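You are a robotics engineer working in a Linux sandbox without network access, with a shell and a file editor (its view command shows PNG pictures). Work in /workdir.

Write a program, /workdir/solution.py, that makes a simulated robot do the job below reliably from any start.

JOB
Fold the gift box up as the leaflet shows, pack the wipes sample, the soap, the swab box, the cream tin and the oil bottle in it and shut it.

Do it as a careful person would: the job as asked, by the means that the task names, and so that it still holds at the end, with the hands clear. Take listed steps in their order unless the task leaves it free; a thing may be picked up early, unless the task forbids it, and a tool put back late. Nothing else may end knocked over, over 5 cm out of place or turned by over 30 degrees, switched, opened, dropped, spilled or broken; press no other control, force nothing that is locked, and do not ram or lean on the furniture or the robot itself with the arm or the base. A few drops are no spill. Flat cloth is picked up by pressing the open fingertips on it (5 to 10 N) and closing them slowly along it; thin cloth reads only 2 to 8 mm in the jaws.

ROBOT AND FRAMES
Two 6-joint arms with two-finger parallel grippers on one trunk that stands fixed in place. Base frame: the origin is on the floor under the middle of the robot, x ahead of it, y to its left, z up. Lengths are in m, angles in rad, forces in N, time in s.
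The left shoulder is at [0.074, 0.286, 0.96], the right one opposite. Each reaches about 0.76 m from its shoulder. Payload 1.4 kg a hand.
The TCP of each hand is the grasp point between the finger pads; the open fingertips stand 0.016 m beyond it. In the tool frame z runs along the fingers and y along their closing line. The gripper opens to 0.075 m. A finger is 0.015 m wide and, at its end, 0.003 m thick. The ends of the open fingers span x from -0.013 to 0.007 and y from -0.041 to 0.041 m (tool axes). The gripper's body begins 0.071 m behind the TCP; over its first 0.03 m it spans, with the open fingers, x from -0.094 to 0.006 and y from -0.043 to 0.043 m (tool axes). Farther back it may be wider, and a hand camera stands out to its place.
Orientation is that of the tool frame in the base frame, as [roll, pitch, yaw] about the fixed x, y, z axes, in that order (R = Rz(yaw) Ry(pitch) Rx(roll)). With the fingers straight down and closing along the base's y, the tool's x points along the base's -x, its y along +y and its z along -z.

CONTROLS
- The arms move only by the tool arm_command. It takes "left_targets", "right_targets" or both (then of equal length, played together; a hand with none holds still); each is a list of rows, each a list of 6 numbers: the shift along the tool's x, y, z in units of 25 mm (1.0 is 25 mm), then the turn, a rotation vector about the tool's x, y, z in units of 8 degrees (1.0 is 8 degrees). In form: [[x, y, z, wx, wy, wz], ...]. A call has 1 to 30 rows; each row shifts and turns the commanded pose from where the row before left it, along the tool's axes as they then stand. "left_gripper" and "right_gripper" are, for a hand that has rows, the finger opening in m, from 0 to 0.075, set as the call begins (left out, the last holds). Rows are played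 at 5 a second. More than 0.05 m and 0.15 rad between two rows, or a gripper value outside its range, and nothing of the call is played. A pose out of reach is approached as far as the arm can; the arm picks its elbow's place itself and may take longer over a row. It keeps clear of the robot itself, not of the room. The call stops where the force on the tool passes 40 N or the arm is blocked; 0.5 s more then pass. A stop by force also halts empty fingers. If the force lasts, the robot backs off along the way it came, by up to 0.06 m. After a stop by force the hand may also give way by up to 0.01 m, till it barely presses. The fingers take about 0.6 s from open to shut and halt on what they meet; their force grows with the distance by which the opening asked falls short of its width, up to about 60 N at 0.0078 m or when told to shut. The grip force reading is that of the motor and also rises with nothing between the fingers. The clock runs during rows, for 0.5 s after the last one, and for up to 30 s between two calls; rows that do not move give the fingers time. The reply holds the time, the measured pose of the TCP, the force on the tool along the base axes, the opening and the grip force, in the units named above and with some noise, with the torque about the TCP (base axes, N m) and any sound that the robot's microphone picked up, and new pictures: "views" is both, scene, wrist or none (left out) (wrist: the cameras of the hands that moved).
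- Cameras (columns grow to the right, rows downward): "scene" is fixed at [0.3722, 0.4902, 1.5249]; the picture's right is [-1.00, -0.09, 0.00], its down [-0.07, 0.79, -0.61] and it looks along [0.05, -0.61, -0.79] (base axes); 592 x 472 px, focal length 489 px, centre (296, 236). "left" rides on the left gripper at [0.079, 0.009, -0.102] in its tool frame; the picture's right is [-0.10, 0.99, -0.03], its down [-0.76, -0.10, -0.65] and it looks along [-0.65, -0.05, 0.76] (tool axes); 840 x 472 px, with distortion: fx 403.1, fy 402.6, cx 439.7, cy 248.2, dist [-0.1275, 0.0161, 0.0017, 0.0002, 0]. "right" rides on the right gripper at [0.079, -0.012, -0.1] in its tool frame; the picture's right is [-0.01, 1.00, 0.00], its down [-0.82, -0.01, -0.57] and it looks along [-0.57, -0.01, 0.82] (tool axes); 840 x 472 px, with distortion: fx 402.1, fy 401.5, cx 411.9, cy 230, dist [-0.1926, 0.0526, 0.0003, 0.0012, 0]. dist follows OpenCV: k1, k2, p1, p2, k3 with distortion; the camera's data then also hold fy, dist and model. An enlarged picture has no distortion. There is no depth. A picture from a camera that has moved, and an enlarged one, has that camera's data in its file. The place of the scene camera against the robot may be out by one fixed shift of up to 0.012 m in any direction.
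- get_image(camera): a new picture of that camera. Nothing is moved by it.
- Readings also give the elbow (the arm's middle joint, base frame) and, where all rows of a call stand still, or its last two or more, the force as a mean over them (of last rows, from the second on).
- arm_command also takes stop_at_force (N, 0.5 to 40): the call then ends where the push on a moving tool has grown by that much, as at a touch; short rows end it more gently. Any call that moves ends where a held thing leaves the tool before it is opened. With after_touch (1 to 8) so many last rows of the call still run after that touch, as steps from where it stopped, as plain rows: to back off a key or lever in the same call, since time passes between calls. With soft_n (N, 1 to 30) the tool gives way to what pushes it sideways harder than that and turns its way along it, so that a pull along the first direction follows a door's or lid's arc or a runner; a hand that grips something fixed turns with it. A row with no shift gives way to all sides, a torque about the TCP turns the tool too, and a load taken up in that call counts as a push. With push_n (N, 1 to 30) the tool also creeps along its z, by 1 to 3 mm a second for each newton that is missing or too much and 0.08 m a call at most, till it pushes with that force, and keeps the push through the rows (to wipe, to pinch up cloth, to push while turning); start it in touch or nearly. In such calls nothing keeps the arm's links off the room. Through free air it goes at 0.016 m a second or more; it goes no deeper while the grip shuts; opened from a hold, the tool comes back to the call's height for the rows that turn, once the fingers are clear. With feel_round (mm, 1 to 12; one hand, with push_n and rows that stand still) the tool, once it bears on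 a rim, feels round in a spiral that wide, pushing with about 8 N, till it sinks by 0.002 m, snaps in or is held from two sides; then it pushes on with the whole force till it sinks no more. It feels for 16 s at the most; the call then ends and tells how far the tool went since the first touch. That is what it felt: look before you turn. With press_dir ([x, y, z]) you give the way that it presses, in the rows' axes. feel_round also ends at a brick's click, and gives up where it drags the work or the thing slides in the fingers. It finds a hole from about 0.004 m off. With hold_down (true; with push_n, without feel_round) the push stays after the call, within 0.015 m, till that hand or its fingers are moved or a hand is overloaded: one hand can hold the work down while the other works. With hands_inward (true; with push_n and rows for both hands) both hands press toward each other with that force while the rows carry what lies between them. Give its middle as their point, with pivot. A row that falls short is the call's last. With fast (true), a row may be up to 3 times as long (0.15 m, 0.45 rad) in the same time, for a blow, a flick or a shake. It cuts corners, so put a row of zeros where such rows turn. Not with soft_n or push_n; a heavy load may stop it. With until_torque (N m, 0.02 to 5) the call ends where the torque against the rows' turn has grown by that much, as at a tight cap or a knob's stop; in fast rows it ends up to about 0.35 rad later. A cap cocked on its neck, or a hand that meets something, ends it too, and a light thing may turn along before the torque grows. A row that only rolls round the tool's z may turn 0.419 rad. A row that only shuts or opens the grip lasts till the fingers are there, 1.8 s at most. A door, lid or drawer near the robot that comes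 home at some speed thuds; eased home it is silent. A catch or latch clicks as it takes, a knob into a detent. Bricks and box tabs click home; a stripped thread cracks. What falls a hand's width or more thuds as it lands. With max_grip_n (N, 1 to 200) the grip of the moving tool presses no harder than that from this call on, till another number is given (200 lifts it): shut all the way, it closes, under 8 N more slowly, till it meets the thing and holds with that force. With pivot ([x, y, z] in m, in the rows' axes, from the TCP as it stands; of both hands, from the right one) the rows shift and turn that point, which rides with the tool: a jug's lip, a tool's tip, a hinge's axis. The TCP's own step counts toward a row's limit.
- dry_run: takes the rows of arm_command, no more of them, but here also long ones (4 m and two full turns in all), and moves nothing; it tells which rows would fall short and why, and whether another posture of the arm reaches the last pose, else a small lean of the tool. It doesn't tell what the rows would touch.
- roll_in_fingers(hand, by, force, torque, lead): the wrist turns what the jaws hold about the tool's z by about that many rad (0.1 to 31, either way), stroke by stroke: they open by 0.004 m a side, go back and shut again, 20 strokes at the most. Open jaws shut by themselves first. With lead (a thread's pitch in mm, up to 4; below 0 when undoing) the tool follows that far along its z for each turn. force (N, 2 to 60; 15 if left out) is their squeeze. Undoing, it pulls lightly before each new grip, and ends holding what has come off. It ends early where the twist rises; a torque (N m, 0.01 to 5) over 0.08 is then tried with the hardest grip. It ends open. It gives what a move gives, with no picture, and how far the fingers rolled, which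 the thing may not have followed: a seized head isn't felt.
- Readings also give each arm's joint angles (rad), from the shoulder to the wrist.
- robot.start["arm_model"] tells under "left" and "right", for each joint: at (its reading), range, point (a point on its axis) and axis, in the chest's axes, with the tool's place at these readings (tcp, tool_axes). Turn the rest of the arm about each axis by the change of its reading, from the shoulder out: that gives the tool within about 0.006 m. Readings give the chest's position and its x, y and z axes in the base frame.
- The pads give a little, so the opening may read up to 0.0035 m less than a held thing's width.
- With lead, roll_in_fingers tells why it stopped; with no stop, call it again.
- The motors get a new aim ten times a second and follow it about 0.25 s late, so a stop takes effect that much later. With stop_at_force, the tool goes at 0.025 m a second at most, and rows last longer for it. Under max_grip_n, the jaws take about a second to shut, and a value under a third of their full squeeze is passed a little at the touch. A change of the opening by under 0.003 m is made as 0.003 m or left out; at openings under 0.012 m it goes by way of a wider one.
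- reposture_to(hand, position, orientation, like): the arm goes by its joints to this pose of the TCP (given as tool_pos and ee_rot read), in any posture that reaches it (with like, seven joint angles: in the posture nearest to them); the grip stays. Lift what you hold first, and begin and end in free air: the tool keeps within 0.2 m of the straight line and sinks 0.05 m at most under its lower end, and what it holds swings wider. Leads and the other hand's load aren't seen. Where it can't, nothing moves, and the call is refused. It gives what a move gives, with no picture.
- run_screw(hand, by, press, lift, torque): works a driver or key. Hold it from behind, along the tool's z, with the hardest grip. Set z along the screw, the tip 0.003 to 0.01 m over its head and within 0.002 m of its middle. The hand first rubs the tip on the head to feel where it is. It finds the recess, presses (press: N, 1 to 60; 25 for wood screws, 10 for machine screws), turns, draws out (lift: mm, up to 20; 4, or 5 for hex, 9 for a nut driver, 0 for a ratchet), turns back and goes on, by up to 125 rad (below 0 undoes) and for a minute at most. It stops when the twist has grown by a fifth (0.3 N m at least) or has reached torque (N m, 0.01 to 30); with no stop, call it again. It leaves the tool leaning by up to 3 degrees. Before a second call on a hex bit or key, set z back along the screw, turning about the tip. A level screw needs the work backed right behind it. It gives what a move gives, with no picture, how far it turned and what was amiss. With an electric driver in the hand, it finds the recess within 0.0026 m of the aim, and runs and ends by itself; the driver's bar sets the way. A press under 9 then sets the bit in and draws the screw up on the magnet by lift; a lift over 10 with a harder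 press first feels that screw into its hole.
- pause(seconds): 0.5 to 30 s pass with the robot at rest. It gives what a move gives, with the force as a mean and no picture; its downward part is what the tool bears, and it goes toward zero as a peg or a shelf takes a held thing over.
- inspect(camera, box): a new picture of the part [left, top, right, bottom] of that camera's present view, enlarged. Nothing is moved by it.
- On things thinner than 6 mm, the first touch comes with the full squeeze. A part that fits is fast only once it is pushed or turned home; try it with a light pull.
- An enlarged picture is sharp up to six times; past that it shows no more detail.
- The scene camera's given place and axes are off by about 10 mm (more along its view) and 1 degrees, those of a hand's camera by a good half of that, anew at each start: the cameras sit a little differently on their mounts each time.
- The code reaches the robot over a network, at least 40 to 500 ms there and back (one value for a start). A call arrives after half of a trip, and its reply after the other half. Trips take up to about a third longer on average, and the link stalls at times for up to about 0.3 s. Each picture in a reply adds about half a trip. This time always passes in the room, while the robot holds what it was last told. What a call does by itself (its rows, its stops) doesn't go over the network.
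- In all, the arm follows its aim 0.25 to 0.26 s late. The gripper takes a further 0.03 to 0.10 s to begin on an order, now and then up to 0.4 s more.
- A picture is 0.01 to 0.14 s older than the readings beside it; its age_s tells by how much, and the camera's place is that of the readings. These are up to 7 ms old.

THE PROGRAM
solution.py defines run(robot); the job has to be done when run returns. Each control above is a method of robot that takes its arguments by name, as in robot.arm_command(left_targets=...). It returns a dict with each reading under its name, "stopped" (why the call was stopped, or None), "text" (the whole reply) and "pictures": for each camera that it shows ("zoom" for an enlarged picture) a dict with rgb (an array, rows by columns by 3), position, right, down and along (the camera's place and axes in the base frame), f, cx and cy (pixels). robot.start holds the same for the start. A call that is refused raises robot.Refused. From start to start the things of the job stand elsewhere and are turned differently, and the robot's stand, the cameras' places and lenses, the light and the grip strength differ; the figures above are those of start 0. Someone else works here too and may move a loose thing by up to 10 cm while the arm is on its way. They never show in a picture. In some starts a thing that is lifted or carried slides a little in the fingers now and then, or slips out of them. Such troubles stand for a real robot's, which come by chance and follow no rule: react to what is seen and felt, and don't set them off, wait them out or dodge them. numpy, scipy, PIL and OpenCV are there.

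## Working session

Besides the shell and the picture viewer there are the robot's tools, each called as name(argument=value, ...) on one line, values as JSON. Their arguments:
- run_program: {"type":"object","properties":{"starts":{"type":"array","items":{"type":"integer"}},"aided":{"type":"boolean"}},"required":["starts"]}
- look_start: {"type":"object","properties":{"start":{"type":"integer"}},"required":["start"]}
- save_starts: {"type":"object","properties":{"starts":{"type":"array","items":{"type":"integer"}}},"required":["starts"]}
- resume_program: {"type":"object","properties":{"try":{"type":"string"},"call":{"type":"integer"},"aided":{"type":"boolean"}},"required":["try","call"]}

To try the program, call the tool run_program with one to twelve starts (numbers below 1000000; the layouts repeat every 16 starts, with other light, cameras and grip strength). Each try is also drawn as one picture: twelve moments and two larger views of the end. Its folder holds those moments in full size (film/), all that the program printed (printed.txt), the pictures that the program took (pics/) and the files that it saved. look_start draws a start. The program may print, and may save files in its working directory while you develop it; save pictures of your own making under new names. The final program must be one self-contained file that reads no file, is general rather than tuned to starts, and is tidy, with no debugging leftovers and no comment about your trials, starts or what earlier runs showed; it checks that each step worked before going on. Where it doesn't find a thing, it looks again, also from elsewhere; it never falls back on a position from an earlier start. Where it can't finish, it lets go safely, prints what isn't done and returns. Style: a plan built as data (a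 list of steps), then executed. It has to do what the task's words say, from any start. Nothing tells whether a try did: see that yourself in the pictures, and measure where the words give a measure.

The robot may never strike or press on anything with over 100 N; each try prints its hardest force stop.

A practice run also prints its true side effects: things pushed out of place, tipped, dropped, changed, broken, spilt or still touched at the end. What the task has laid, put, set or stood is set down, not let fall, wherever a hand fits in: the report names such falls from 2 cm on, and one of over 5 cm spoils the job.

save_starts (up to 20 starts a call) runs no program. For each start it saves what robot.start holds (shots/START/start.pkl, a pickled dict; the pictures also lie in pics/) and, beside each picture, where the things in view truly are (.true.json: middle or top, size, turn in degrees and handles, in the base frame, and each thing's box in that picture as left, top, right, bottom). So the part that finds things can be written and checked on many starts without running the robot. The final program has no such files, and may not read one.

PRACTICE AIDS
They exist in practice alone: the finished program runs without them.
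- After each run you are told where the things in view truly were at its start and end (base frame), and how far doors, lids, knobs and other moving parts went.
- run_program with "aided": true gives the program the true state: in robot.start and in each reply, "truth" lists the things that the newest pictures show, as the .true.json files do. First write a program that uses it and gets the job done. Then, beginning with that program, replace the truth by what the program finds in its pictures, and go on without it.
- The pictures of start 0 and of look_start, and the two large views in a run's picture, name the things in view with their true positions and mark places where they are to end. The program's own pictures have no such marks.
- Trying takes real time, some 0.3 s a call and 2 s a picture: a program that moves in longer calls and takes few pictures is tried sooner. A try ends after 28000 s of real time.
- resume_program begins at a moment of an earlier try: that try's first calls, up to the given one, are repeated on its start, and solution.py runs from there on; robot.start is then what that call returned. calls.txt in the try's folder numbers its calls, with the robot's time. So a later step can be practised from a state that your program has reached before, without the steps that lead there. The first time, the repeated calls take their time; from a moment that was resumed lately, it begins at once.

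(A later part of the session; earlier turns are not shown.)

```bash
cd /workdir && cat src/g_job.py src/i_steps.py
```

```text
# ---------------------------------------------------------------- the worker

PARKED = {'left': np.array([60., 5, 5, 80, 0, 0]), 'right': np.array([-60., 5, 5, 80, 0, 0])}
LADEN_HAND = np.r_[hand_points(75), [[0, -38, 0], [0, 0, 0], [0, 38, 0]]]


class Worker:
    """Knows where things are, and moves the arms among them."""

    def __init__(self, robot):
        self.driver = Driver(robot)
        self.arms = {hand: Arm(hand) for hand in HANDS}
        self.trims = {hand: np.zeros(3) for hand in HANDS}
        self.chance = np.random.default_rng(0)
        self.table = 740.
        self.place = None
        self.angles = dict(FLAT)
        self.expected = {}
        self.gifts = {}
        self.fixed = empty_map()
        self.support = empty_map()

    @property
    def box(self):
        return self.on_table(self.place)

    def on_table(self, places):
        return at(places[..., 0], places[..., 1], self.table) @ rz(places[..., 2])

    def gift_points(self, name):
        return carry(self.on_table(self.gifts[name]), GIFTS[name].points)

    def in_box(self, name):
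        return name in self.gifts and (np.abs(carry(inv(self.box), self.gift_points(name))[:, :2]) < [118, 66]).all()

    def loose_gifts(self):
        return [name for name in self.gifts if not self.in_box(name)]

    def move_box(self, place):
        """Notes a new place for the box and what is in it."""
        for name in list(filter(self.in_box, self.gifts)):
            self.gifts[name] = place_of(self.on_table(place) @ inv(self.box) @ self.on_table(self.gifts[name]))
        self.place = place

    def gift_heights(self, names):
        heights = empty_map()
        for name in names:
            stamp(heights, self.gift_points(name)[:len(GIFTS[name].outline)], GIFTS[name].size[2])
        return heights

    def relief(self, but=None):
        heights = np.maximum(self.fixed, self.gift_heights(self.gifts.keys() - {but}))
        if self.place is not None:
            points = carry(self.box, np.r_[box_points(self.angles), box_points({**self.angles, **self.expected})])
            raised = empty_map()
            np.maximum.at(raised, cells_of(points), points[:, 2] - self.table - 2 * HALF_BOARD)
            heights = np.maximum(heights, cv2.morphologyEx(raised, cv2.MORPH_CLOSE, np.ones((5, 5))))
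        return Relief(self.table, heights)

    def room_for(self, hand, joints, other_joints, relief):
        """The least gap between the arm and the room, the trunk or the other arm."""
        arm, balls = self.arms[hand], arm_balls(hand, joints)
        hull = carry(arm.mount() @ hand_pose(hand, joints + arm.errors[:6]), LADEN_HAND)
        return np.min([relief.gap(hull).min(-1) - 8, hull[..., 2].min(-1) - self.table,
                       relief.gap(balls[..., OF_FOREARM, :]).min(-1) - 45, trunk_room(balls) - 5,
                       arms_apart(balls, arm_balls(OTHER[hand], other_joints)) - 15], 0)

    def route(self, hand, goal):
        """Joint angles along a free way to the goal."""
        start, other, relief = self.driver.joints(hand), self.driver.joints(OTHER[hand]), self.relief()
        ends, shares = np.array([start, goal]), np.linspace(0, 1, 13)[1:, None]
        end_room, end_tips = self.room_for(hand, ends, other, relief), hand_pose(hand, ends)[:, :3, 3]
        via, found = ends.mean(0), []
        for count, spread in ((1, 0), (60, 12), (200, 30), (100, 8)):
            vias = via + self.chance.normal(0, spread, (count, 1, 6))
            vias = vias[(joint_room(vias[:, 0]) > 2) | (count == 1)]
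            ways = np.concatenate([start + (vias - start) * shares, vias + (goal - vias) * shares], 1)
            from_ends = norm(hand_pose(hand, ways)[..., None, :3, 3] - end_tips)
            wanted = np.minimum((end_room - 3 + from_ends / 4).min(-1), 30)
            lack = np.maximum(wanted - self.room_for(hand, ways, other, relief), 0).sum(1)
            found += zip(20 * lack + norm(np.diff(ways, axis=1)).sum(1), lack, vias[:, 0], ways)
            _, least, via, way = min(found, key=lambda entry: entry[0])
            if least == 0:
                break
        return way

    def rows_along(self, hand, way):
        """Rows that follow the joint angles in strides as long as allowed."""
        way = np.r_[[self.driver.joints(hand)], way]
        fine = np.array([np.interp(np.linspace(0, 1, 241), np.linspace(0, 1, len(way)), joint) for joint in way.T]).T
        poses = hand_pose(hand, fine)
        steps = to_vector(inv(poses[:-1]) @ poses[1:])
        effort = np.r_[0, np.maximum(norm(steps[:, :3]) / 36, norm(steps[:, 3:]) / 7).cumsum()]
        marks = np.linspace(0, effort[-1], int(effort[-1]) + 2)[1:-1]
        return self.driver.rows_through(hand, [*poses[np.searchsorted(effort, marks)], poses[-1]], 46, 8.5)

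    def travel(self, hand, goal, opening=75):
        self.driver.play({hand: self.rows_along(hand, self.route(hand, goal))}, **grip_of(hand, opening))
        self.driver.anchor(hand)
        self.trims[hand] = np.zeros(3)

    def park(self, *hands):
        for hand in hands or HANDS:
            if np.abs(self.driver.joints(hand) - PARKED[hand]).max() > 1:
                self.travel(hand, PARKED[hand])

    def rows_of(self, move, frame):
        keys = [key.placed(at(*self.trims[move.hand]) @ frame) for key in move.keys]
        poses = [self.arms[move.hand].command(key.pose, key.force, key.moment) for key in keys]
        return self.driver.rows_through(move.hand, poses, move.stride, move.swing)

    def tips(self, hand):
        return self.arms[hand].true_pose(self.driver.read(hand))[:3, 3]

    def miss(self, move, frame):
        return (frame @ move.keys[-1].pose)[:3, 3] - self.tips(move.hand)

    def close_in(self, move, frame):
        """Trims the commands till the hand truly stands at the last key."""
        for _ in range(4):
            if norm(self.miss(move, frame)) > 1.5:
                self.trims[move.hand] = np.clip(self.trims[move.hand] + .8 * self.miss(move, frame), -12, 12)
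                self.driver.play({move.hand: self.rows_of(replace(move, keys=move.keys[-1:] * 3), frame)})

    def do(self, move, frame):
        if move.unless and move.unless(self):
            return
        if move.arrive:
            self.travel(move.hand, self.arms[move.hand].joints(frame @ move.keys[0].pose), move.opening)
        else:
            paths = {part.hand: self.rows_of(part, frame) for part in (move, move.together) if part}
            self.driver.play(paths, move.wait, move.loosely, move.snaps, **grip_of(move.hand, move.opening, move.squeeze))
        if move.holds and not move.holds[0] < self.driver.opening(move.hand) < move.holds[1]:
            raise Mishap('the fingers do not hold what they should')
        if move.check and not move.check(self):
            raise Mishap('the card does not give way')
        if move.exactly:
            self.close_in(move, frame)
        if move.locates:
            across = (frame @ move.keys[-1].pose)[:3, 0] * [1, 1, 0]
            self.move_box(self.place - across * (self.miss(move, frame) @ across))

    def make_way(self, moves, frame):
        """Takes the other arm out of the way of the hand that moves first."""
        hand = moves[0].hand
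        poses = frame @ np.array([key.pose for move in moves if move.hand == hand for key in move.keys])
        other = arm_balls(OTHER[hand], self.driver.joints(OTHER[hand]))
        if arms_apart(arm_balls(hand, self.arms[hand].joints(poses)), other).min() < 60 or (
                other[0, 2] < self.table + 190 and all(move.hand == hand for move in moves)):
            self.park(OTHER[hand])

    def perform(self, moves, frame):
        self.make_way(moves, frame)
        for move in moves:
            self.do(move, frame)

    def persist(self, deed):
        """Tries a few times what the job cannot go on without."""
        for _ in range(3):
            try:
                return deed()
            except Mishap as mishap:
                print(f'  trouble: {mishap}')
                self.let_go()
        raise Lost('the trouble does not go away')

    def let_go(self):
        """Takes the load off each hand that is low, opens it a little and draws it out along its fingers."""
        for hand in HANDS:
            pose = self.driver.read(hand)
            if pose[2, 3] < self.table + 120:
                pose = at(z=14 * (self.driver.opening(hand) < .8)) @ pose
                with suppress(Mishap):
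                    self.driver.play({hand: self.driver.rows_through(hand, [pose], 10)})
                joints = np.clip(joints_for(hand, at(z=[0, 0, 10, 30]) @ pose @ at(z=[0, 0, 35, 60])), *(JOINT_RANGE * .99))
                with suppress(Mishap):
                    self.driver.play({hand: self.driver.rows_through(hand, hand_pose(hand, joints), 15)},
                                     **grip_of(hand, self.driver.opening(hand) + 16))
# ---------------------------------------------------------------- the plan

@dataclass
class Fold:
    """A step that folds. It `leaves` panels at about these angles, and has worked once they have those it `needs`."""
    part: str
    what: str
    ways: callable
    leaves: dict
    needs: dict

    def done(self, job):
        return all(max(map(job.angles.get, np.atleast_1d(names))) >= angle for names, angle in self.needs.items())

    def do(self, job):
        job.work_on_box(job.prepare(self.ways), self.leaves)


@dataclass
class Pack:
    part: str
    what: str = 'pack it'

    def done(self, job):
        return job.in_box(self.part)

    def do(self, job):
        job.pack(self.part)


TILTS, WIDE_TILTS, VEERS = (0, -15, 15), (0, -15, 15, -30, 30), (0, -30, 30)


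def ways(knack, *choices, **terms):
    """Gives, for the panels' angles, the ways to do a knack with each mix of the choices."""
    return lambda angles: Ways(variants(partial(knack, angles), *choices), **terms)


def floor_holds(y, heading, lean):
    stances = variants(leaning, (heading - 40, heading, heading + 40), [lean], ALL_SPINS)
    return variants(hold_down, HANDS, [(0, y, 2 * HALF_BOARD)], stances)


def side_steps(side):
    wall, ears = side + ' side', (side + ' front ear', side + ' back ear')

    def levers(angles):
        return ways(lever_side, [max(ears, key=angles.get)], HANDS, SPINS, (0, -12, 12, -24, 24), moved=wall)(angles)

    return [
        Fold(wall, 'bend an ear up', ways(nip_ear, ears, HANDS, SPINS, moved=wall, rests=ears), dict.fromkeys(ears, 10), {ears: 11}),
        Fold(wall, 'lever it up by that ear', levers, {wall: 30}, {wall: 18}),
        Fold(wall, 'stand it up', ways(partial(clamp_over, goal=112, moment=220, press=3, wait=8),
                                       [wall], HANDS, SPINS, (15, 35), WIDE_TILTS, moved=wall), {wall: 62}, {wall: 52})]


def crease_step(wall):
    return Fold(wall + "'s crease", 'press it home', ways(partial(clamp_over, goal=133, moment=220, press=3, wait=22),
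                                                          [wall], HANDS, SPINS, (0, 15, 35), WIDE_TILTS, moved=wall), {wall: 80}, {wall: 73})


def ear_step(ear):
    return Fold(ear, 'turn it in', ways(twist_ear, [ear], HANDS, SPINS, moved=ear), {ear: 93}, {ear: 82})


def front_steps():
    wall, top, inner, ears = 'front wall', 'wall top', 'inner wall', ('left front ear', 'right front ear')
    holds = floor_holds(24, 90, 38)
    locked = dict.fromkeys((wall, top, inner, 'left side', 'right side', *ears), 89)
    return [
        Fold(wall, 'start its fold', ways(tip_box, ears, HANDS, SPINS, [48], rests=(wall, top, inner), lifts='floor'), {wall: 24}, {wall: 14}),
        Fold(wall, 'push it up', ways(partial(push_up, goal=86, reach=78, moment=250, wait=8),
                                      [wall], HANDS, ALL_SPINS, VEERS, holds=holds, moved=wall, lifts=wall), {wall: 44}, {wall: 34}),
        Fold(wall, 'bend its top over', ways(partial(clamp_over, goal=132, moment=370, press=13, wait=5, depth=1, squeeze=36),
                                             [top], HANDS, SPINS, [30], TILTS, moved=wall, lifts=wall), {wall: 38, top: 55}, {top: 36}),
        Fold(wall, 'tuck the inner wall in', ways(tuck_front, HANDS, SPINS, (90, 270), TILTS, holds=holds, moved=wall, lifts=wall),
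             locked, {wall: 80, top: 60, inner: 65})]


def wing_steps(wing):
    return [
        Fold(wing, 'start its fold', ways(partial(clamp_over, goal=108, moment=220, press=1, wait=3),
                                          [wing], HANDS, SPINS, [40], WIDE_TILTS, moved='back wall'), {wing: 58}, {wing: 40}),
        Fold(wing, 'crease it', ways(partial(sweep_over, goal=165, wait=18),
                                     [wing], HANDS, SPINS, TILTS, moved='back wall', rests=('lid',)), {wing: 98}, {wing: 88})]


def closings(angles):
    holds = variants(partial(tuck_flap, angles), HANDS, WIDE_TILTS)
    return ways(shut_lid, HANDS, SPINS, TILTS, holds=holds, moved='back wall', lifts='floor', turns='whhwhhbbb')(angles)


def order_of_sides(job):
    """The handier side comes first, unless the other one points away from the robot: a flat blank cannot be turned."""
    left, right = (job.drag_needed(side_steps(side)[0].ways(FLAT)) for side in HANDS)
    return HANDS if left + 700 * cos(job.place[2]) ** 3 < right else HANDS[::-1]


def make_plan(far, near):
    """The steps in the leaflet's order. Those for one part follow each other, and each makes the earlier ones needless."""
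    back, back_ears = 'back wall', ('left back ear', 'right back ear')
    return [
        *side_steps(far), *side_steps(near),
        *(crease_step(side + ' side') for side in (near, far)),
        *(ear_step(f'{side} {end} ear') for side in (far, near) for end in ('back', 'front')),
        *front_steps(),
        Fold(back, 'start its fold', ways(tip_box, back_ears, HANDS, SPINS, [45], rests=('lid',), lifts='floor'), {back: 18}, {back: 12}),
        Fold('flap', 'fold it in', ways(partial(clamp_over, goal=128, moment=340, press=3.5, wait=5),
                                        ['flap'], HANDS, SPINS, [35], TILTS, moved=back), {'flap': 63}, {'flap': 52}),
        *wing_steps(near + ' wing'), *wing_steps(far + ' wing'),
        Fold(back, 'push it up', ways(partial(push_up, goal=98, reach=135, moment=330, wait=15),
                                      [back], HANDS, ALL_SPINS, VEERS, holds=floor_holds(-10, -90, 30), moved=back, lifts=back), {back: 47}, {back: 36}),
        *map(Pack, GIFTS),
        Fold('lid', 'shut it with the wings and the flap inside', closings, {back: 88, 'lid': 95, 'flap': 86},
             {back: 82, 'lid': 85, 'flap': 45, 'left wing': 65, 'right wing': 65})]


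def pending(job, steps):
    """The step of one part that is next, or None once the last has worked."""
    return next(iter(steps[max((i + 1 for i, step in enumerate(steps) if step.done(job)), default=0):]), None)


def execute(job, plan):
    """Works through the plan, looking after each step whether it has worked, and strikes out the parts that are done."""
    while plan:
        steps = list(takewhile(lambda step: step.part == plan[0].part, plan))
        for _ in range(4 + 2 * len(steps)):
            step = pending(job, steps)
            if step:
                print(f'{step.part}: {step.what}')
                job.attempt(step)
        if pending(job, steps):
            raise Lost('the step does not work')
        del plan[:len(steps)]


def run(robot):
    job, plan = Planner(robot), make_plan(*HANDS)
    try:
        job.persist(job.survey)
        plan = make_plan(*order_of_sides(job))
        execute(job, plan)
        print('The box is folded, packed and shut.')
    except Lost as reason:
        print(f'Giving up, as {reason}. Not done: {", ".join(dict.fromkeys(step.part for step in plan))}.')
    with suppress(Lost):
        job.persist(job.park)
```

```bash
cd /workdir && cat src/h_plan.py
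```

```text
# ---------------------------------------------------------------- finding a way

@dataclass
class Ways:
    """The ways to do a knack: moves from `work` and, if there are any, one of the `holds` by the other hand.

    The knack moves the panel `moved` with all that hangs on it. The panels in `rests` need the table under them;
    the others that hang on `lifts` need room above.
    """
    work: list
    holds: list = ()
    moved: str = None
    rests: tuple = ()
    lifts: str = None
    turns: str = 'whh'

    def woven(self, work, hold):
        """The moves of both hands in one list; the first `turns` go to the work, the hold or both."""
        work, hold = iter(work), iter(hold)
        first = [replace(next(work), together=next(hold)) if who == 'b' else next(work if who == 'w' else hold) for who in self.turns]
        return [*first, *work, *hold]


def variants(knack, *choices):
    """The knack with each mix of the choices; the last choice changes most slowly."""
    return [knack(*choice[::-1]) for choice in product(*choices[::-1])]


def sampled(moves):
    """Keys that stand for the moves, and the hand's hull at each."""
    keys, hulls, opening = [], [], 75
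    for move in filter(lambda move: not move.unless, moves):
        opening = np.mean(move.holds) if move.holds else opening if move.opening is None else move.opening
        for key in move.keys:
            hull = carry(key.pose, hand_points(opening))
            if not keys or key is move.keys[-1] and np.any(key.force) or norm(hull - hulls[-1]).max() > (
                    12 if key is move.keys[-1] else 50):
                keys.append(key)
                hulls.append(hull)
    return keys, np.array(hulls)


def hull_of(moves):
    return sampled(moves)[1].reshape(-1, 3)


HAND_BLOCKS = np.array([[[0, -44, 150], [43, 50, 63]], [[0, 55, 124], [18, 46, 17]], [[0, -32, 74], [30, 38, 13]]])


def clears_box(moves, points):
    """Whether the body of the hand stays off the table and off these points of the box."""
    keys, hulls = sampled(moves)
    local = carry(inv(np.array([key.pose for key in keys])), points)
    touched = (np.abs(local[:, :, None] - HAND_BLOCKS[:, 0]) < HAND_BLOCKS[:, 1] + 5).all(-1).any()
    return not touched and hulls[:, hand_points(0)[:, 2] > 60, 2].min() > 8


def clears_walls(moves):
    """Whether the fingers stay within the walls of the box."""
    points = hull_of(moves)
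    return (np.abs(points[points[:, 2] < 54, :2] - [0, 3]) < [116, 61]).all()


def cheapest_ways(usable, turning, toll):
    """Costs of sliding the box from the first place of a grid to each, and the node before each on the way.

    `usable` tells for each grip at which places it works, and `turning` whether it can turn the box;
    the nodes of an added last layer are the box let go.
    """
    nodes = np.arange(usable.size + toll.size).reshape(-1, *toll.shape)
    gripped, free = nodes[:-1][usable], np.broadcast_to(nodes[-1], usable.shape)[usable]
    links = [(free, gripped, np.where(turning, 300., 500.)[gripped // toll.size]), (gripped, free, np.ones(len(free)))]
    for step in product((-1, 0, 1), repeat=3):
        both = usable & np.roll(usable, step, (1, 2, 3)) & (turning | (step[2] == 0))[:, None, None, None]
        links.append((np.roll(nodes[:-1], step, (1, 2, 3))[both], nodes[:-1][both],
                      np.broadcast_to(toll, both.shape)[both] + 20 * norm(step)))
    starts, ends, costs = (np.concatenate(column) for column in zip(*links))
    graph = csr_matrix((costs, (starts, ends)), (nodes.size, nodes.size))
    totals, before = dijkstra(graph, indices=usable.size, return_predecessors=True)
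    return totals[usable.size:], before


class Planner(Watcher):
    """Picks the way to do a knack, and first shifts the box or the gifts where there is no room for any."""

    def __init__(self, robot):
        super().__init__(robot)
        self.pinned, self.least_leeway, self.cramped = set(), 0, False

    def fixed_relief(self):
        return Relief(self.table, np.maximum(self.fixed, self.gift_heights(self.pinned & self.gifts.keys())))

    def margins(self, moves, frames, relief):
        """For the moves made in each of the frames: the leeway, roughly in degrees, and the arm's balls."""
        hand, (keys, hulls) = moves[0].hand, sampled(moves)
        joints = self.arms[hand].joints(frames[:, None] @ np.array([key.pose for key in keys]))
        pressed = np.reshape([key.pose[:3, 3] for key in keys if key.force[2] < -5], (-1, 3))
        footing = self.support[cells_of(carry(frames, pressed))].min(1, initial=999)
        margin, balls = np.minimum(joint_room(joints).min(1), footing / 3) - 3, np.zeros(joints.shape[:2] + (len(BALL_RADII), 3))
        live = margin > 0
        if live.any():
            turns = np.swapaxes(frames[live, :3, :3], 1, 2)
            aims = strained(hand, joints[live], [key.force for key in keys] @ turns, [key.moment for key in keys] @ turns)
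            balls[live] = arm_balls(hand, joints[live])
            margin[live] = np.min([
                margin[live], joint_room(aims).min(1), trunk_room(balls[live]).min(1) / 2 - 5,
                trunk_room(arm_balls(hand, aims)).min(1) / 2 - 5,
                relief.gap(carry(frames[live], hulls.reshape(-1, 3))).min(1) / 2 - 2,
                relief.gap(balls[live][:, :, OF_FOREARM]).min((1, 2)) / 2 - 25], 0)
        return margin, balls

    def berth(self, frames, points):
        """How far the points, in each of the frames, stay from the small things that are no part of the job."""
        return distance_to((self.fixed > 0) & (distance_to(self.fixed > 160) > 70))[cells_of(carry(frames, points))].min(1)

    def best_ways(self, ways, frames, relief):
        """For each frame, the greatest leeway, and the first moves that have it or have enough."""
        still = box_points(self.angles, [name for name in PANELS if not hangs_on(name, ways.moved)])
        holds = [(hold, *self.margins(hold, frames, relief)) for hold in ways.holds if clears_box(hold, still)]
        found = [(np.full(len(frames), -1.), None)]
        for moves in filter(lambda moves: clears_box(moves, still), ways.work):
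            margin, balls = self.margins(moves, frames, relief)
            if not ways.holds:
                found.append((margin, moves))
            for hold, its_margin, its_balls in holds:
                both = np.minimum(margin, its_margin)
                live = both > 0
                if hold[0].hand != moves[0].hand and live.any():
                    for key in range(its_balls.shape[1]):
                        both[live] = np.minimum(both[live], arms_apart(balls[live], its_balls[live, key:key + 1]).min(1))
                        live = both > 0
                    found.append((both, ways.woven(moves, hold)))
        margins = np.array([margin for margin, _ in found])
        feet = [(0, 0), PANELS[ways.moved or 'floor'].hinge, *(corner * .7 for name in ways.rests for corner in PANELS[name].outline)]
        footing = self.support[cells_of(carry(frames, np.pad(feet, ((0, 0), (0, 1)))))].min(1)
        lifted = [name for name in PANELS if hangs_on(name, ways.lifts) and not any(hangs_on(name, rest) for rest in ways.rests)]
        headroom = carry(frames, box_points(self.angles, lifted))[..., 0].min(1) - 190 if lifted else footing
        berth = self.berth(frames, box_points(self.angles)[::2]) + (15 if self.cramped else -36)
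        leeway = np.min([margins.max(0), footing / 2, headroom / 2, berth / 3], 0)
        return leeway, [found[i][1] for i in np.minimum(margins, 7).argmax(0)]

    def drag_needed(self, ways):
        """How far the flat blank would have to be dragged for one of the ways."""
        spots = grid_round(self.place, 240, 30).reshape(-1, 2)
        leeway, _ = self.best_ways(ways, self.on_table(np.c_[spots, np.full(len(spots), self.place[2])]), self.fixed_relief())
        return norm(spots - self.place[:2])[leeway > 2].min(initial=600)

    def grips(self):
        """Knacks that take hold of the box and slide it along a way."""
        walls = [name for name in ('left side', 'right side') if self.angles[name] > 52]
        if min(self.angles['front wall'] - 15, self.angles['inner wall']) > 65:
            walls.append('front wall')
        grips = [partial(slide_box, self.angles, *choice) for choice in product(walls, HANDS, SPINS, (0, -20, 20))]
        spots = () if len(walls) > 2 else (-30, 50, 150) if self.angles['front wall'] < 10 else (50, 150)
        return grips + [partial(drag_blank, *choice) for choice in product(HANDS, spots, ALL_SPINS)]

    def slide_for(self, leeway, relief):
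        """Moves that slide the box to or toward a place where there is leeway, and its poses on the way."""
        steps = [np.fft.fftfreq(count, 1 / count) * step for count, step in ((27, 20), (41, 20), (36, 10))]
        places = self.place + np.stack(np.meshgrid(*steps, indexing='ij'), -1)
        free = (np.abs(places[..., :2] - [370, 140]) < [170, 310]).all(-1) | (norm(places - self.place) < 30)
        frames, points = self.on_table(places), box_points(self.angles)
        few, to_gifts = points[::4], distance_to(self.gift_heights(self.loose_gifts()) > 0)

        def room_at(some):
            placed, footing = carry(some, few), self.support[cells_of(carry(some, [points.mean(0), [0, 0, 0]]))]
            return np.min([relief.gap(placed).min(1) - 15, np.where(placed[..., 2] > 792, placed[..., 0] - 195, 99).min(1), footing.min(1) - 50], 0)

        room, toll = in_batches(room_at, frames[free]), np.zeros(free.shape)
        toll[free] = 120 * in_batches(lambda some: to_gifts[cells_of(carry(some, few))].min(1) < 15, frames[free]) - 5 * np.minimum(room, 0)
        free[free] = room >= min(0, room[0] - 3)
        grips = [grip for grip in self.grips() if clears_box(grip([at()]), points)]
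        usable = np.zeros((len(grips), *free.shape), bool)
        for i, grip in enumerate(grips):
            usable[i][free] = in_batches(lambda some: self.margins(grip([at()]), some, relief)[0], frames[free]) > 2
        costs, before = cheapest_ways(usable, np.array([grip.func is slide_box for grip in grips]), toll)
        frames, order = frames.reshape(-1, 4, 4), np.argsort(costs)[1:np.isfinite(costs).sum()]
        node, best = None, np.inf
        for first in range(0, len(order), 250):
            some = order[first:first + 250]
            if costs[some[0]] > best:
                break
            margin = leeway(frames[some])
            rating = np.where(margin > 1.5, costs[some] + 50 * np.maximum(7 - margin, 0), np.inf)
            if rating.min() < best:
                node, best = usable.size + some[rating.argmin()], rating.min()
        if node is None:
            raise NoRoom('there is no room for it')
        path = [node]
        while before[path[0]] != usable.size:
            path.insert(0, before[path[0]])
        leg = np.array(path[:np.argmax(np.array(path) >= usable.size)])
        way = frames[leg % free.size]
        return grips[leg[0] // free.size](list(inv(self.box) @ way)), way

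    def grasps(self, name, relief=None):
        """The hand, spin, tilt and step of each way to take a gift, the best first."""
        gift, relief, frame = GIFTS[name], relief or self.relief(but=name), self.on_table(self.gifts[name])
        grasps = product(HANDS, range(0, 360, 30 if gift.round else 180), range(-44, 45, 11), [0] if gift.round else (0, -15, 15))
        rated = [(self.margins(take(gift, *grasp), frame[None], relief)[0][0], grasp) for grasp in grasps]
        return [grasp for margin, grasp in sorted(rated, key=lambda way: np.abs(way[1][2:]).sum() / 4 - min(way[0], 8)) if margin > 0]

    def gifts_near(self, points):
        return [name for name in self.loose_gifts()
                if name not in self.pinned and GIFTS[name].gap(carry(inv(self.on_table(self.gifts[name])), points)).min() < 9]

    def carry_gift(self, name, grasp, moves, frame, place):
        """Takes a gift after a last look at it, and sets it down at its new place by these moves."""
        gift, hand = GIFTS[name], grasp[0]
        self.perform(take(gift, *grasp)[:1], self.on_table(self.gifts[name]))
        self.confirm(name, hand)
        source = self.gifts[name]
        try:
            self.perform(take(gift, *grasp)[1:], self.on_table(source))
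            self.perform(moves, frame)
        except Mishap:
            if abs(self.driver.opening(hand) - gift.size[1] + 3) < 7:
                self.perform(put(gift, *grasp), self.on_table(source))
            raise
        self.gifts[name] = place

    def put_aside(self, name, keep_off, outward=1):
        """Moves a gift away from these points; one that cannot be moved counts as fixed for the rest of the step."""
        gift, relief = GIFTS[name], self.relief(but=name)
        places = self.chance.uniform([200, -600, -180], [620, 600, 180], (12000, 3))
        places = places[((self.support > 45) & (distance_to(marked(keep_off)) > 60) & (distance_to(self.fixed > 0) > 50))[cells_of(places)]]
        frames = self.on_table(places)
        clear = relief.gap(carry(frames, np.r_[along_edges(gift.outline, 20, 1)[0], [[0, 0, 0]]])).min(1)
        merit = outward * norm(places[:, :2] - [370, 120]) - .5 * norm(places[:, :2] - self.gifts[name][:2]) + 4 * np.minimum(clear, 30)
        merit += 3 * np.minimum(self.berth(frames, gift.points), 80)
        for grasp in self.grasps(name):
            good = (self.margins(put(gift, *grasp[:3]), frames, relief)[0] > 5) & (clear > 12)
            if good.any():
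                place = places[good][merit[good].argmax()]
                return self.carry_gift(name, grasp, put(gift, *grasp[:3]), self.on_table(place), place)
        self.pinned.add(name)

    def make_room(self, moves, way):
        """Puts aside the gifts that these moves or the box on its way would meet, and tells whether there were any."""
        swept = np.r_[carry(self.box, hull_of(moves)), carry(way, box_points(self.angles)).reshape(-1, 3)]
        near = self.gifts_near(swept)
        for name in sorted(near, key=lambda name: -len(self.grasps(name))):
            self.put_aside(name, swept[swept[:, 2] < self.table + 60])
        return bool(near)

    def shift_box(self, leeway, relief):
        moves, way = self.slide_for(leeway, relief)
        pinned = len(self.pinned)
        self.make_room(moves, way)
        if len(self.pinned) == pinned:
            self.work_on_box(moves)
            self.move_box(place_of(way[-1]))

    def prepare(self, make_ways):
        """The moves of a way that works, once all has been shifted for it."""
        for _ in range(15):
            ways, relief = make_ways(self.angles), self.fixed_relief()
            (margin,), (moves,) = self.best_ways(ways, self.box[None], relief)
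            if margin <= self.least_leeway:
                self.shift_box(lambda frames: self.best_ways(ways, frames, relief)[0] - self.least_leeway, relief)
            elif not self.make_room(moves, self.box):
                return moves
            self.look()
        raise Mishap('the box does not come to a good place')

    def uncover(self, name):
        """The ways to take a gift, once the box or the other gifts no longer keep the hands from it."""
        for _ in range(4):
            grasps, relief = self.grasps(name), self.fixed_relief()
            if grasps:
                return grasps
            for grasp in self.grasps(name, relief)[:1]:
                hull = carry(self.on_table(self.gifts[name]), hull_of(take(GIFTS[name], *grasp)))
                near = set(self.gifts_near(hull)) - {name}
                for other in near:
                    self.put_aside(other, hull)
                if not near:
                    gaps = distance_to(marked(hull))
                    self.shift_box(lambda frames: gaps[cells_of(carry(frames, box_points(self.angles)))].min(1) / 2 - 12, relief)
                    self.look()
        raise Mishap(f'the {name} cannot be got at')

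    def work_on_box(self, moves, leaves=()):
        """Makes the moves, unless a look on arrival shows that the box has been moved."""
        self.make_way(moves, self.box)
        self.do(moves[0], self.box)
        self.confirm_box(moves[0].hand)
        try:
            for move in moves[1:]:
                self.do(move, self.box)
        finally:
            self.expected = dict(leaves)

    def pack(self, name):
        x, y, yaw = GIFTS[name].slot
        slot = at(x, y, 2 * HALF_BOARD) @ rz(yaw)
        pairs = []

        def ways(_):
            firsts = {(grasp[0], grasp[2]): grasp for grasp in reversed(self.uncover(name))}
            pairs[:] = [(grasp, put(GIFTS[name], hand, spin, tilt, frame=slot)) for (hand, tilt), grasp in firsts.items() for spin in SPINS]
            return Ways([moves for _, moves in pairs if clears_walls(moves)])

        if name not in self.gifts:
            self.search(name, self.place)
        if self.in_box(name):
            return
        try:
            moves = self.prepare(ways)
        except NoRoom:
            self.put_aside(name, carry(self.box, box_points(self.angles)), outward=-1)
            moves = self.prepare(ways)
        self.carry_gift(name, next(grasp for grasp, its in pairs if its is moves), moves, self.box, place_of(self.box @ slot))

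    def attempt(self, step):
        self.pinned, self.driver.clicks = set(), 0
        try:
            step.do(self)
            self.least_leeway, self.cramped = 0, False
        except Mishap as mishap:
            print(f'  trouble: {mishap}')
            self.least_leeway = 4 * isinstance(mishap, OutOfReach)
            self.cramped |= isinstance(mishap, NoRoom)
            self.let_go()
        self.persist(self.look)
```

```bash
cd /workdir && cat src/gg_watch.py; cat dev/step dev/full.py dev/tuck.py | head -120
```

```text
# ---------------------------------------------------------------- looking

class Watcher(Worker):
    """Finds out where things are."""

    def __init__(self, robot):
        super().__init__(robot)
        self.lenses = {hand: View(robot.start['pictures'][hand], hand, self.driver.read(hand)) for hand in HANDS}
        self.views, self.sightings = [], []

    def picture(self, hand):
        reply = self.driver.robot.get_image(camera=hand)
        read = read_pose(reply, hand) if hand + '_tool_pos' in reply else self.driver.read(hand)
        other_arm = arm_balls(OTHER[hand], self.driver.joints(OTHER[hand]))
        return self.corrected(View(reply['pictures'][hand], hand, read, self.driver.opening(hand), other_arm))

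    def corrected(self, view):
        view.pose = self.arms[view.hand].true_camera(view.read, view.given)
        return view

    def lookouts(self, hand, middle, heights, count):
        """Poses round a spot that the hand is free to take, and the joint angles for them."""
        low, high = [-400, -400, heights[0], -180, 0, -180], [400, 400, heights[1], 180, 50, 180]
        x, y, z, way, lean, roll = self.chance.uniform(low, high, (count, 6)).T
        poses = at(middle[0] + x, middle[1] + y, self.table + z) @ rz(way) @ ry(lean) @ rz(roll)
        joints = self.arms[hand].joints(poses)
        free = joint_room(joints) > 4
        room = partial(self.room_for, hand, other_joints=self.driver.joints(OTHER[hand]), relief=self.relief())
        free[free] = in_batches(room, joints[free]) > 30
        return poses[free], joints[free]

    def take_watch(self, hand, points, eyes=()):
        """Moves a hand to where its camera sees the points well, from another side than the eyes; gives the camera's place."""
        middle, lens = points.mean(0), self.lenses[hand]
        poses, joints = self.lookouts(hand, middle, (130, 330), 16000)
        if not len(poses):
            raise Mishap('there is no place to look from')
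        cameras = (poses @ inv(lens.read) @ lens.given)[:, :3, 3]
        rays = (cameras - middle) / norm(cameras - middle)[:, None]
        merit = (2 * in_sight(lens, poses, points).mean(1) - norm(cameras - middle) / 600 + np.minimum(rays[:, 2], .88)
                 - np.abs(joints - self.driver.joints(hand)).max(1) / 700)
        for eye in eyes:
            merit -= rays @ (eye - middle) / norm(eye - middle)
        if len(eyes) % 2:
            merit -= 2 * shadowed(eyes[-1], points, arm_balls(hand, joints)).mean(1)
        other_arm = arm_balls(OTHER[hand], self.driver.joints(OTHER[hand]))
        best = max(np.argsort(-merit)[:60], key=lambda i: merit[i] - 2 * np.mean(
            behind_trunk(cameras[i], points) | shadowed(cameras[i], points, other_arm) & len(eyes) % 2))
        self.travel(hand, joints[best])
        return cameras[best]

    def look_round(self, hand, middle):
        """A view of the table round this spot."""
        self.take_watch(hand, np.c_[grid_round(np.array(middle), 150, 60).reshape(-1, 2), np.full(36, self.table)])
        return self.picture(hand)

    def spot_blank(self):
        """Finds the blank by the scene camera or else by looking round, and makes sure of it by a hand camera."""
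        self.place, self.fixed = None, np.where(MAP_XY[..., 0] < 480, 150, TALLEST).astype(np.float32)
        self.park()
        views = [View(reply['pictures']['scene']) for reply in (self.driver.robot.start, self.driver.robot.get_image(camera='scene'))]
        for hand, y in product(HANDS, (None, 250, None, 100, 400)):
            guess, _ = find_blank(views, self.table)
            self.park(OTHER[hand])
            view = self.look_round(hand, (370, y) if y else carry(self.on_table(guess), [[0, 50, 0]])[0, :2])
            views.append(view)
            for veer, place in product((0, -20, 20, -40, 40), (guess, find_blank([view], self.table)[0])):
                found = camera_on_blank(view, inv(self.on_table(place) @ at(y=50) @ rz(veer) @ at(y=-50)) @ view.pose, 90)
                if found:
                    self.place = place_of(view.pose @ inv(found[0]))
                    return
        raise Mishap('the flat box is not to be seen')

    def blank_cells(self):
        return stamp(empty_map(), carry(self.box, np.pad(BLANK, ((0, 0), (0, 1)))), 1)

    def sight_blank(self, hand, count, heights, share):
        """Takes pictures of the blank from postures that differ as much as they can."""
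        self.park(OTHER[hand])
        poses, joints = self.lookouts(hand, carry(self.box, [[0, 50, 0]])[0], heights, 50000)
        shown = in_sight(self.lenses[hand], poses, carry(self.box, along_edges(BLANK, 30, 4)[0])).mean(1)
        merit = np.minimum(shown, share) - norm(poses[:, :2, 3] - self.place[:2]) / 3000
        joints = joints[np.argsort(-merit)[:max(20, len(poses) // 9)]]
        taken = [joints_for(hand, view.read) for view, _, _ in self.sightings if view.hand == hand]
        chosen = []
        for _ in range(min(count, len(joints))):
            apart = norm((joints[:, None] - np.array(taken + chosen or [joints.mean(0)])) * [1, 1, 1, 1.5, 2, .7]).min(1)
            chosen.append(joints[apart.argmax() if taken or chosen else apart.argmin()])
        while chosen:
            self.travel(hand, chosen.pop(np.abs(np.array(chosen) - self.driver.joints(hand)).max(1).argmin()))
            self.note_blank(self.picture(hand))

    def note_blank(self, view):
        self.views.append(view)
        found = camera_on_blank(view, inv(self.box) @ view.pose)
        if found:
            self.sightings.append((view, *found))
            self.place, self.table = calibrate(self.arms, self.sightings, self.place, self.table)

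    def tinted(self, view):
        """The view with its tints, freed of the camera's cast by the colour of the table."""
        points = np.c_[MAP_XY[self.support > 15], np.full((self.support > 15).sum(), self.table)][::7]
        image = tints(view)
        bare = sample(image, view.project(points))[~self.hidden(view, points)]
        return view, image - np.nan_to_num(np.nanmedian(np.r_[bare, [TABLE_TINT]], 0)) + TABLE_TINT

    def map_table(self):
        self.support, _ = map_room(list(map(self.corrected, self.views)), self.table, self.blank_cells(), [])
        images = list(map(self.tinted, self.views))
        self.gifts, self.fixed = {}, empty_map()
        for name in sorted(GIFTS, key=lambda name: GIFTS[name].tint is None):
            others = [] if GIFTS[name].tint else list(self.gifts.values())
            self.seek(name, images, *((np.mean(others, 0), 330) if others else (self.place, 700)))
        self.support, self.fixed = map_room(self.views, self.table, self.blank_cells(), list(map(self.gift_points, self.gifts)))

    def survey(self):
        """Finds the blank, the gifts and all else on the table, and gauges the arms and cameras by the blank."""
        self.spot_blank()
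        self.fixed[self.blank_cells() > 0] = 0
        self.views, self.sightings = [], []
        for hand, outward in zip(HANDS, (1, -1)):
            self.sight_blank(hand, 5, (120, 300), .65)
            for x, y in ((330, 260), (480, 330), (370, 420)):
                self.views.append(self.look_round(hand, (x, carry(self.box, [[0, 50, 0]])[0, 1] + outward * y)))
        if min(sum(view.hand == hand for view, _, _ in self.sightings) for hand in HANDS) < 2:
            raise Mishap('the flat box has not been seen well enough')
        self.map_table()
        for hand in reversed(HANDS):
            self.sight_blank(hand, 5, (45, 130), .45)
        self.map_table()

    def hidden(self, view, points):
        return behind_robot(view, points) | behind_panels(view.pose[:3, 3], points, placed_panels(self.box, self.angles))

    def seek(self, name, images, middle, reach, least=.3):
        """Notes the place of a gift if the images show it near this spot, and tells whether they do."""
        taken = np.maximum(self.fixed, self.gift_heights(self.gifts.keys() - {name})) > 0
        spot = partial(spot_gift, GIFTS[name], images, self.table, hidden=self.hidden, taken=shrunk(taken, 5) | (self.support < -30))
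        rough, _ = spot(grid_round(middle, reach, CELL), range(0, 360, 20))
        place, match = spot(grid_round(rough, 66, 1.5), range(-180, 180, 3))
        if match > least:
            self.gifts[name] = place
        return match > least

    def confirm(self, name, hand):
        """Checks by the camera of the hand above a gift that it lies there; a shallow view tells little of its distance."""
        former, view = self.gifts[name], self.picture(hand)
        seen = self.seek(name, [self.tinted(view)], former, 60, .17)
        x, y, z = np.r_[former[:2], self.table] - view.pose[:3, 3]
        sight, doubt = rz(atan2(y, x))[:3, :3], np.hypot([2 - 4 * np.hypot(x, y) / z, 2, 3], 5)
        shift = (self.gifts[name] - former) @ sight
        shift[2] = 0 if GIFTS[name].round else wrap(2 * shift[2]) / 2
        if not seen or norm(shift / doubt) > 3.5:
            self.search(name, self.gifts.pop(name))
            raise Mishap(f'the {name} is not where it was')
        self.gifts[name] = former + sight @ (shift * (5 / doubt) ** 2)

    def search(self, name, first):
        """Looks for a lost gift all over the table, beginning at this place."""
        spots = sorted(product((300, 480), range(-350, 500, 200)), key=lambda spot: norm(spot - first[:2]))
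        for middle in [first[:2], first[:2], self.place[:2], *spots]:
            hand = 'left' if middle[1] > 0 else 'right'
            self.park(OTHER[hand])
            images = [self.tinted(self.look_round(hand, middle))]
            if self.seek(name, images, np.array(middle), 250, .4):
                self.take_watch(hand, self.gift_points(name))
                self.seek(name, images + [self.tinted(self.picture(hand))], self.gifts[name], 60)
                return
        raise Mishap(f'the {name} is not to be found')

    def box_fit(self, views, place, scatter=35):
        likely = [np.r_[place, [angles[name] for name in FLAT]] for angles in ({**self.angles, **self.expected}, self.angles)]
        return BoxFit(views, self.table, likely, self.chance, scatter)

    def track(self, views):
        """Notes where the views show the box. Gives its angles, how well it agrees with the views, and whether that is beyond doubt."""
        found = self.box_fit(views, self.place).best()
        if found[0] < .45:
            found = max(found, self.box_fit(views, self.box_fit(views, self.place, 100).roughly()).best(), key=lambda fit: fit[0])
        agreement, state, sure = found
        if agreement > 0:
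            self.move_box(state[:3])
        return dict(zip(FLAT, state[3:])), agreement, sure

    def confirm_box(self, hand):
        """Checks by the camera of the hand above the box that it lies there, and corrects its place for that hand."""
        fit = self.box_fit([self.picture(hand)], self.place)
        fit.spreads[:3] = 4, 4, .7
        states = np.array([fit.polished(state)[0] for state in (fit.slid(fit.likely[0]), fit.likely[0])])
        state = states[fit.rating(states).argmax()]
        if norm((state[:3] - self.place) * [1, 1, 2]) > 14:
            raise Mishap('the box has been moved')
        if fit.agreement(state) > .5:
            self.move_box(state[:3])

    def look(self):
        """Finds anew where the box lies, how it is folded and where the gifts near it are."""
        angles = {**self.angles, **self.expected}
        points = np.r_[self.chance.choice(box_points(angles), 35), self.chance.choice(box_points(angles, self.expected or PANELS), 25)]
        views, eyes = [], []
        for turn in range(4):
            for hand in sorted(HANDS, key=lambda hand: self.driver.read(hand)[2, 3]):
                eyes.append(self.take_watch(hand, carry(self.box, points), eyes))
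            views = views[-2:] + [self.picture(hand) for hand in HANDS]
            angles, agreement, sure = self.track(views)
            if agreement > .45 and (sure or turn):
                break
        if agreement < .1:
            raise Lost('the box does not lie on the table as it should')
        self.angles, self.expected = angles, {}
        images = list(map(self.tinted, views))
        for name in self.loose_gifts():
            former = self.gifts[name]
            if self.seek(name, images, former, 150, .42) and norm((self.gifts[name] - former)[:2]) < 15:
                self.gifts[name] = former
#!/usr/bin/env python
"""step RUNGLOB REGEX [nlines] [max per run] [line regex]: the log before each matching S line"""
import sys,glob,re
n=int(sys.argv[3]) if len(sys.argv)>3 else 99; mx=int(sys.argv[4]) if len(sys.argv)>4 else 99
for f in sorted(glob.glob(f'/workdir/runs/{sys.argv[1]}/out.txt')):
    buf=[]; k=0
    for l in open(f):
        buf.append(re.sub(' +',' ',l.rstrip()))
        if l[0]=='S':
            if re.search(sys.argv[2],l) and k<mx: print(f.split('/')[3],*[b for b in buf[-n:] if len(sys.argv)<6 or re.search(sys.argv[5],b)],sep='\n'); k+=1
            buf=[]
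import sys; sys.path.insert(0,'/workdir/dev')
from harness import *
def run(robot):
    w=Dev(Tap(robot)); w.persist(w.survey); go(w)
import sys; sys.path.insert(0,'/workdir/dev')
from harness import *
def tuck_front(angles, hand, spin, last_spin, tilt):
    def key(inside, height, opening=10, lean=0, push=0, press=0):
        tip = (-inside, 0, height)
        return Key(at(*tip) @ ry(lean) @ at(opening / 2) @ rz(spin) @ rx(-tilt), (-push, 0, -press), point=tip)

    move = partial(Move, hand, crease('front wall'), stride=8, loosely=True)
    raising = [key(27 - out, 72 - out / 5, 46, 46, 3 * ramp(45 - out, 40)) for out in (65, 55, 45, 35, 25, 15, 7, 0)]
    low, high = key(8, 4), key(8, 24)

    def sunk(job):
        return job.tips(hand)[2] < job.table + 27

    return [
        arrive(hand, crease('front wall'), key(-70, 90, 46, 46).pose, 46),
        move([key(-55, 58, 46, 46)] * 3, stride=20, exactly=True),
        move(raising),
        move([key(33, 65, 46, 37, 2, 1.5)], swing=4),
        move([key(37, 55, 46, 27, .5, 4)], swing=4),
        move([key(38, 45, 46, 20, -1, 7)], stride=4),
        move([key(38, 37, 46, 17, -1, 11)], stride=4),
        move([key(36, 29, 46, 15, -1, 11)], stride=4),
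        *(move([key(36, 29, 46, 15, -2, press)], stride=3, wait=1, unless=sunk) for press in (13, 15, 17)),
        move([key(32, 24, 46, 13, -2, 8)], stride=8),
        move([key(31, 21, 37, 12, 0, 7)] * 4, 36, 50),
        move([key(25, 15, 28, 8, 0, 6)] * 4, 27, 50),
        move([key(19, 12, 21, 5, 0, 4)] * 4, 18, 50, holds=(7, 29)),
        move([key(26, 12, 28, 4, 0, 4)] * 2 + [key(26, 4, 28, 2, 0, 5)] * 3, 28),
        move([key(16, 4, 18, 1, 0, 2)] * 2 + [low] * 4, 0, wait=1.5, holds=(6, 12)),
        move([low] * 2 + [high] * 2, 13),
        move([high] * 3, 7),
        move([key(8, 24, press=12), key(8, 14, press=25)], wait=2),
        move([key(8, 14, press=12), key(8, 14)], stride=20),
        move([key(8, 14)] * 2 + [key(8, 62)], 18, stride=20),
        *seat_tabs(hand, last_spin, tilt * cos(spin))]
CK={16:304,19:307,21:345,22:337,24:346,25:380,28:338,29:328}
def run(robot):
    sol.tuck_front=tuck_front
    w=resume_any(robot,{f'075_start{s}':n for s,n in CK.items()})
    w.attempt(plan_of(w)[15])
```

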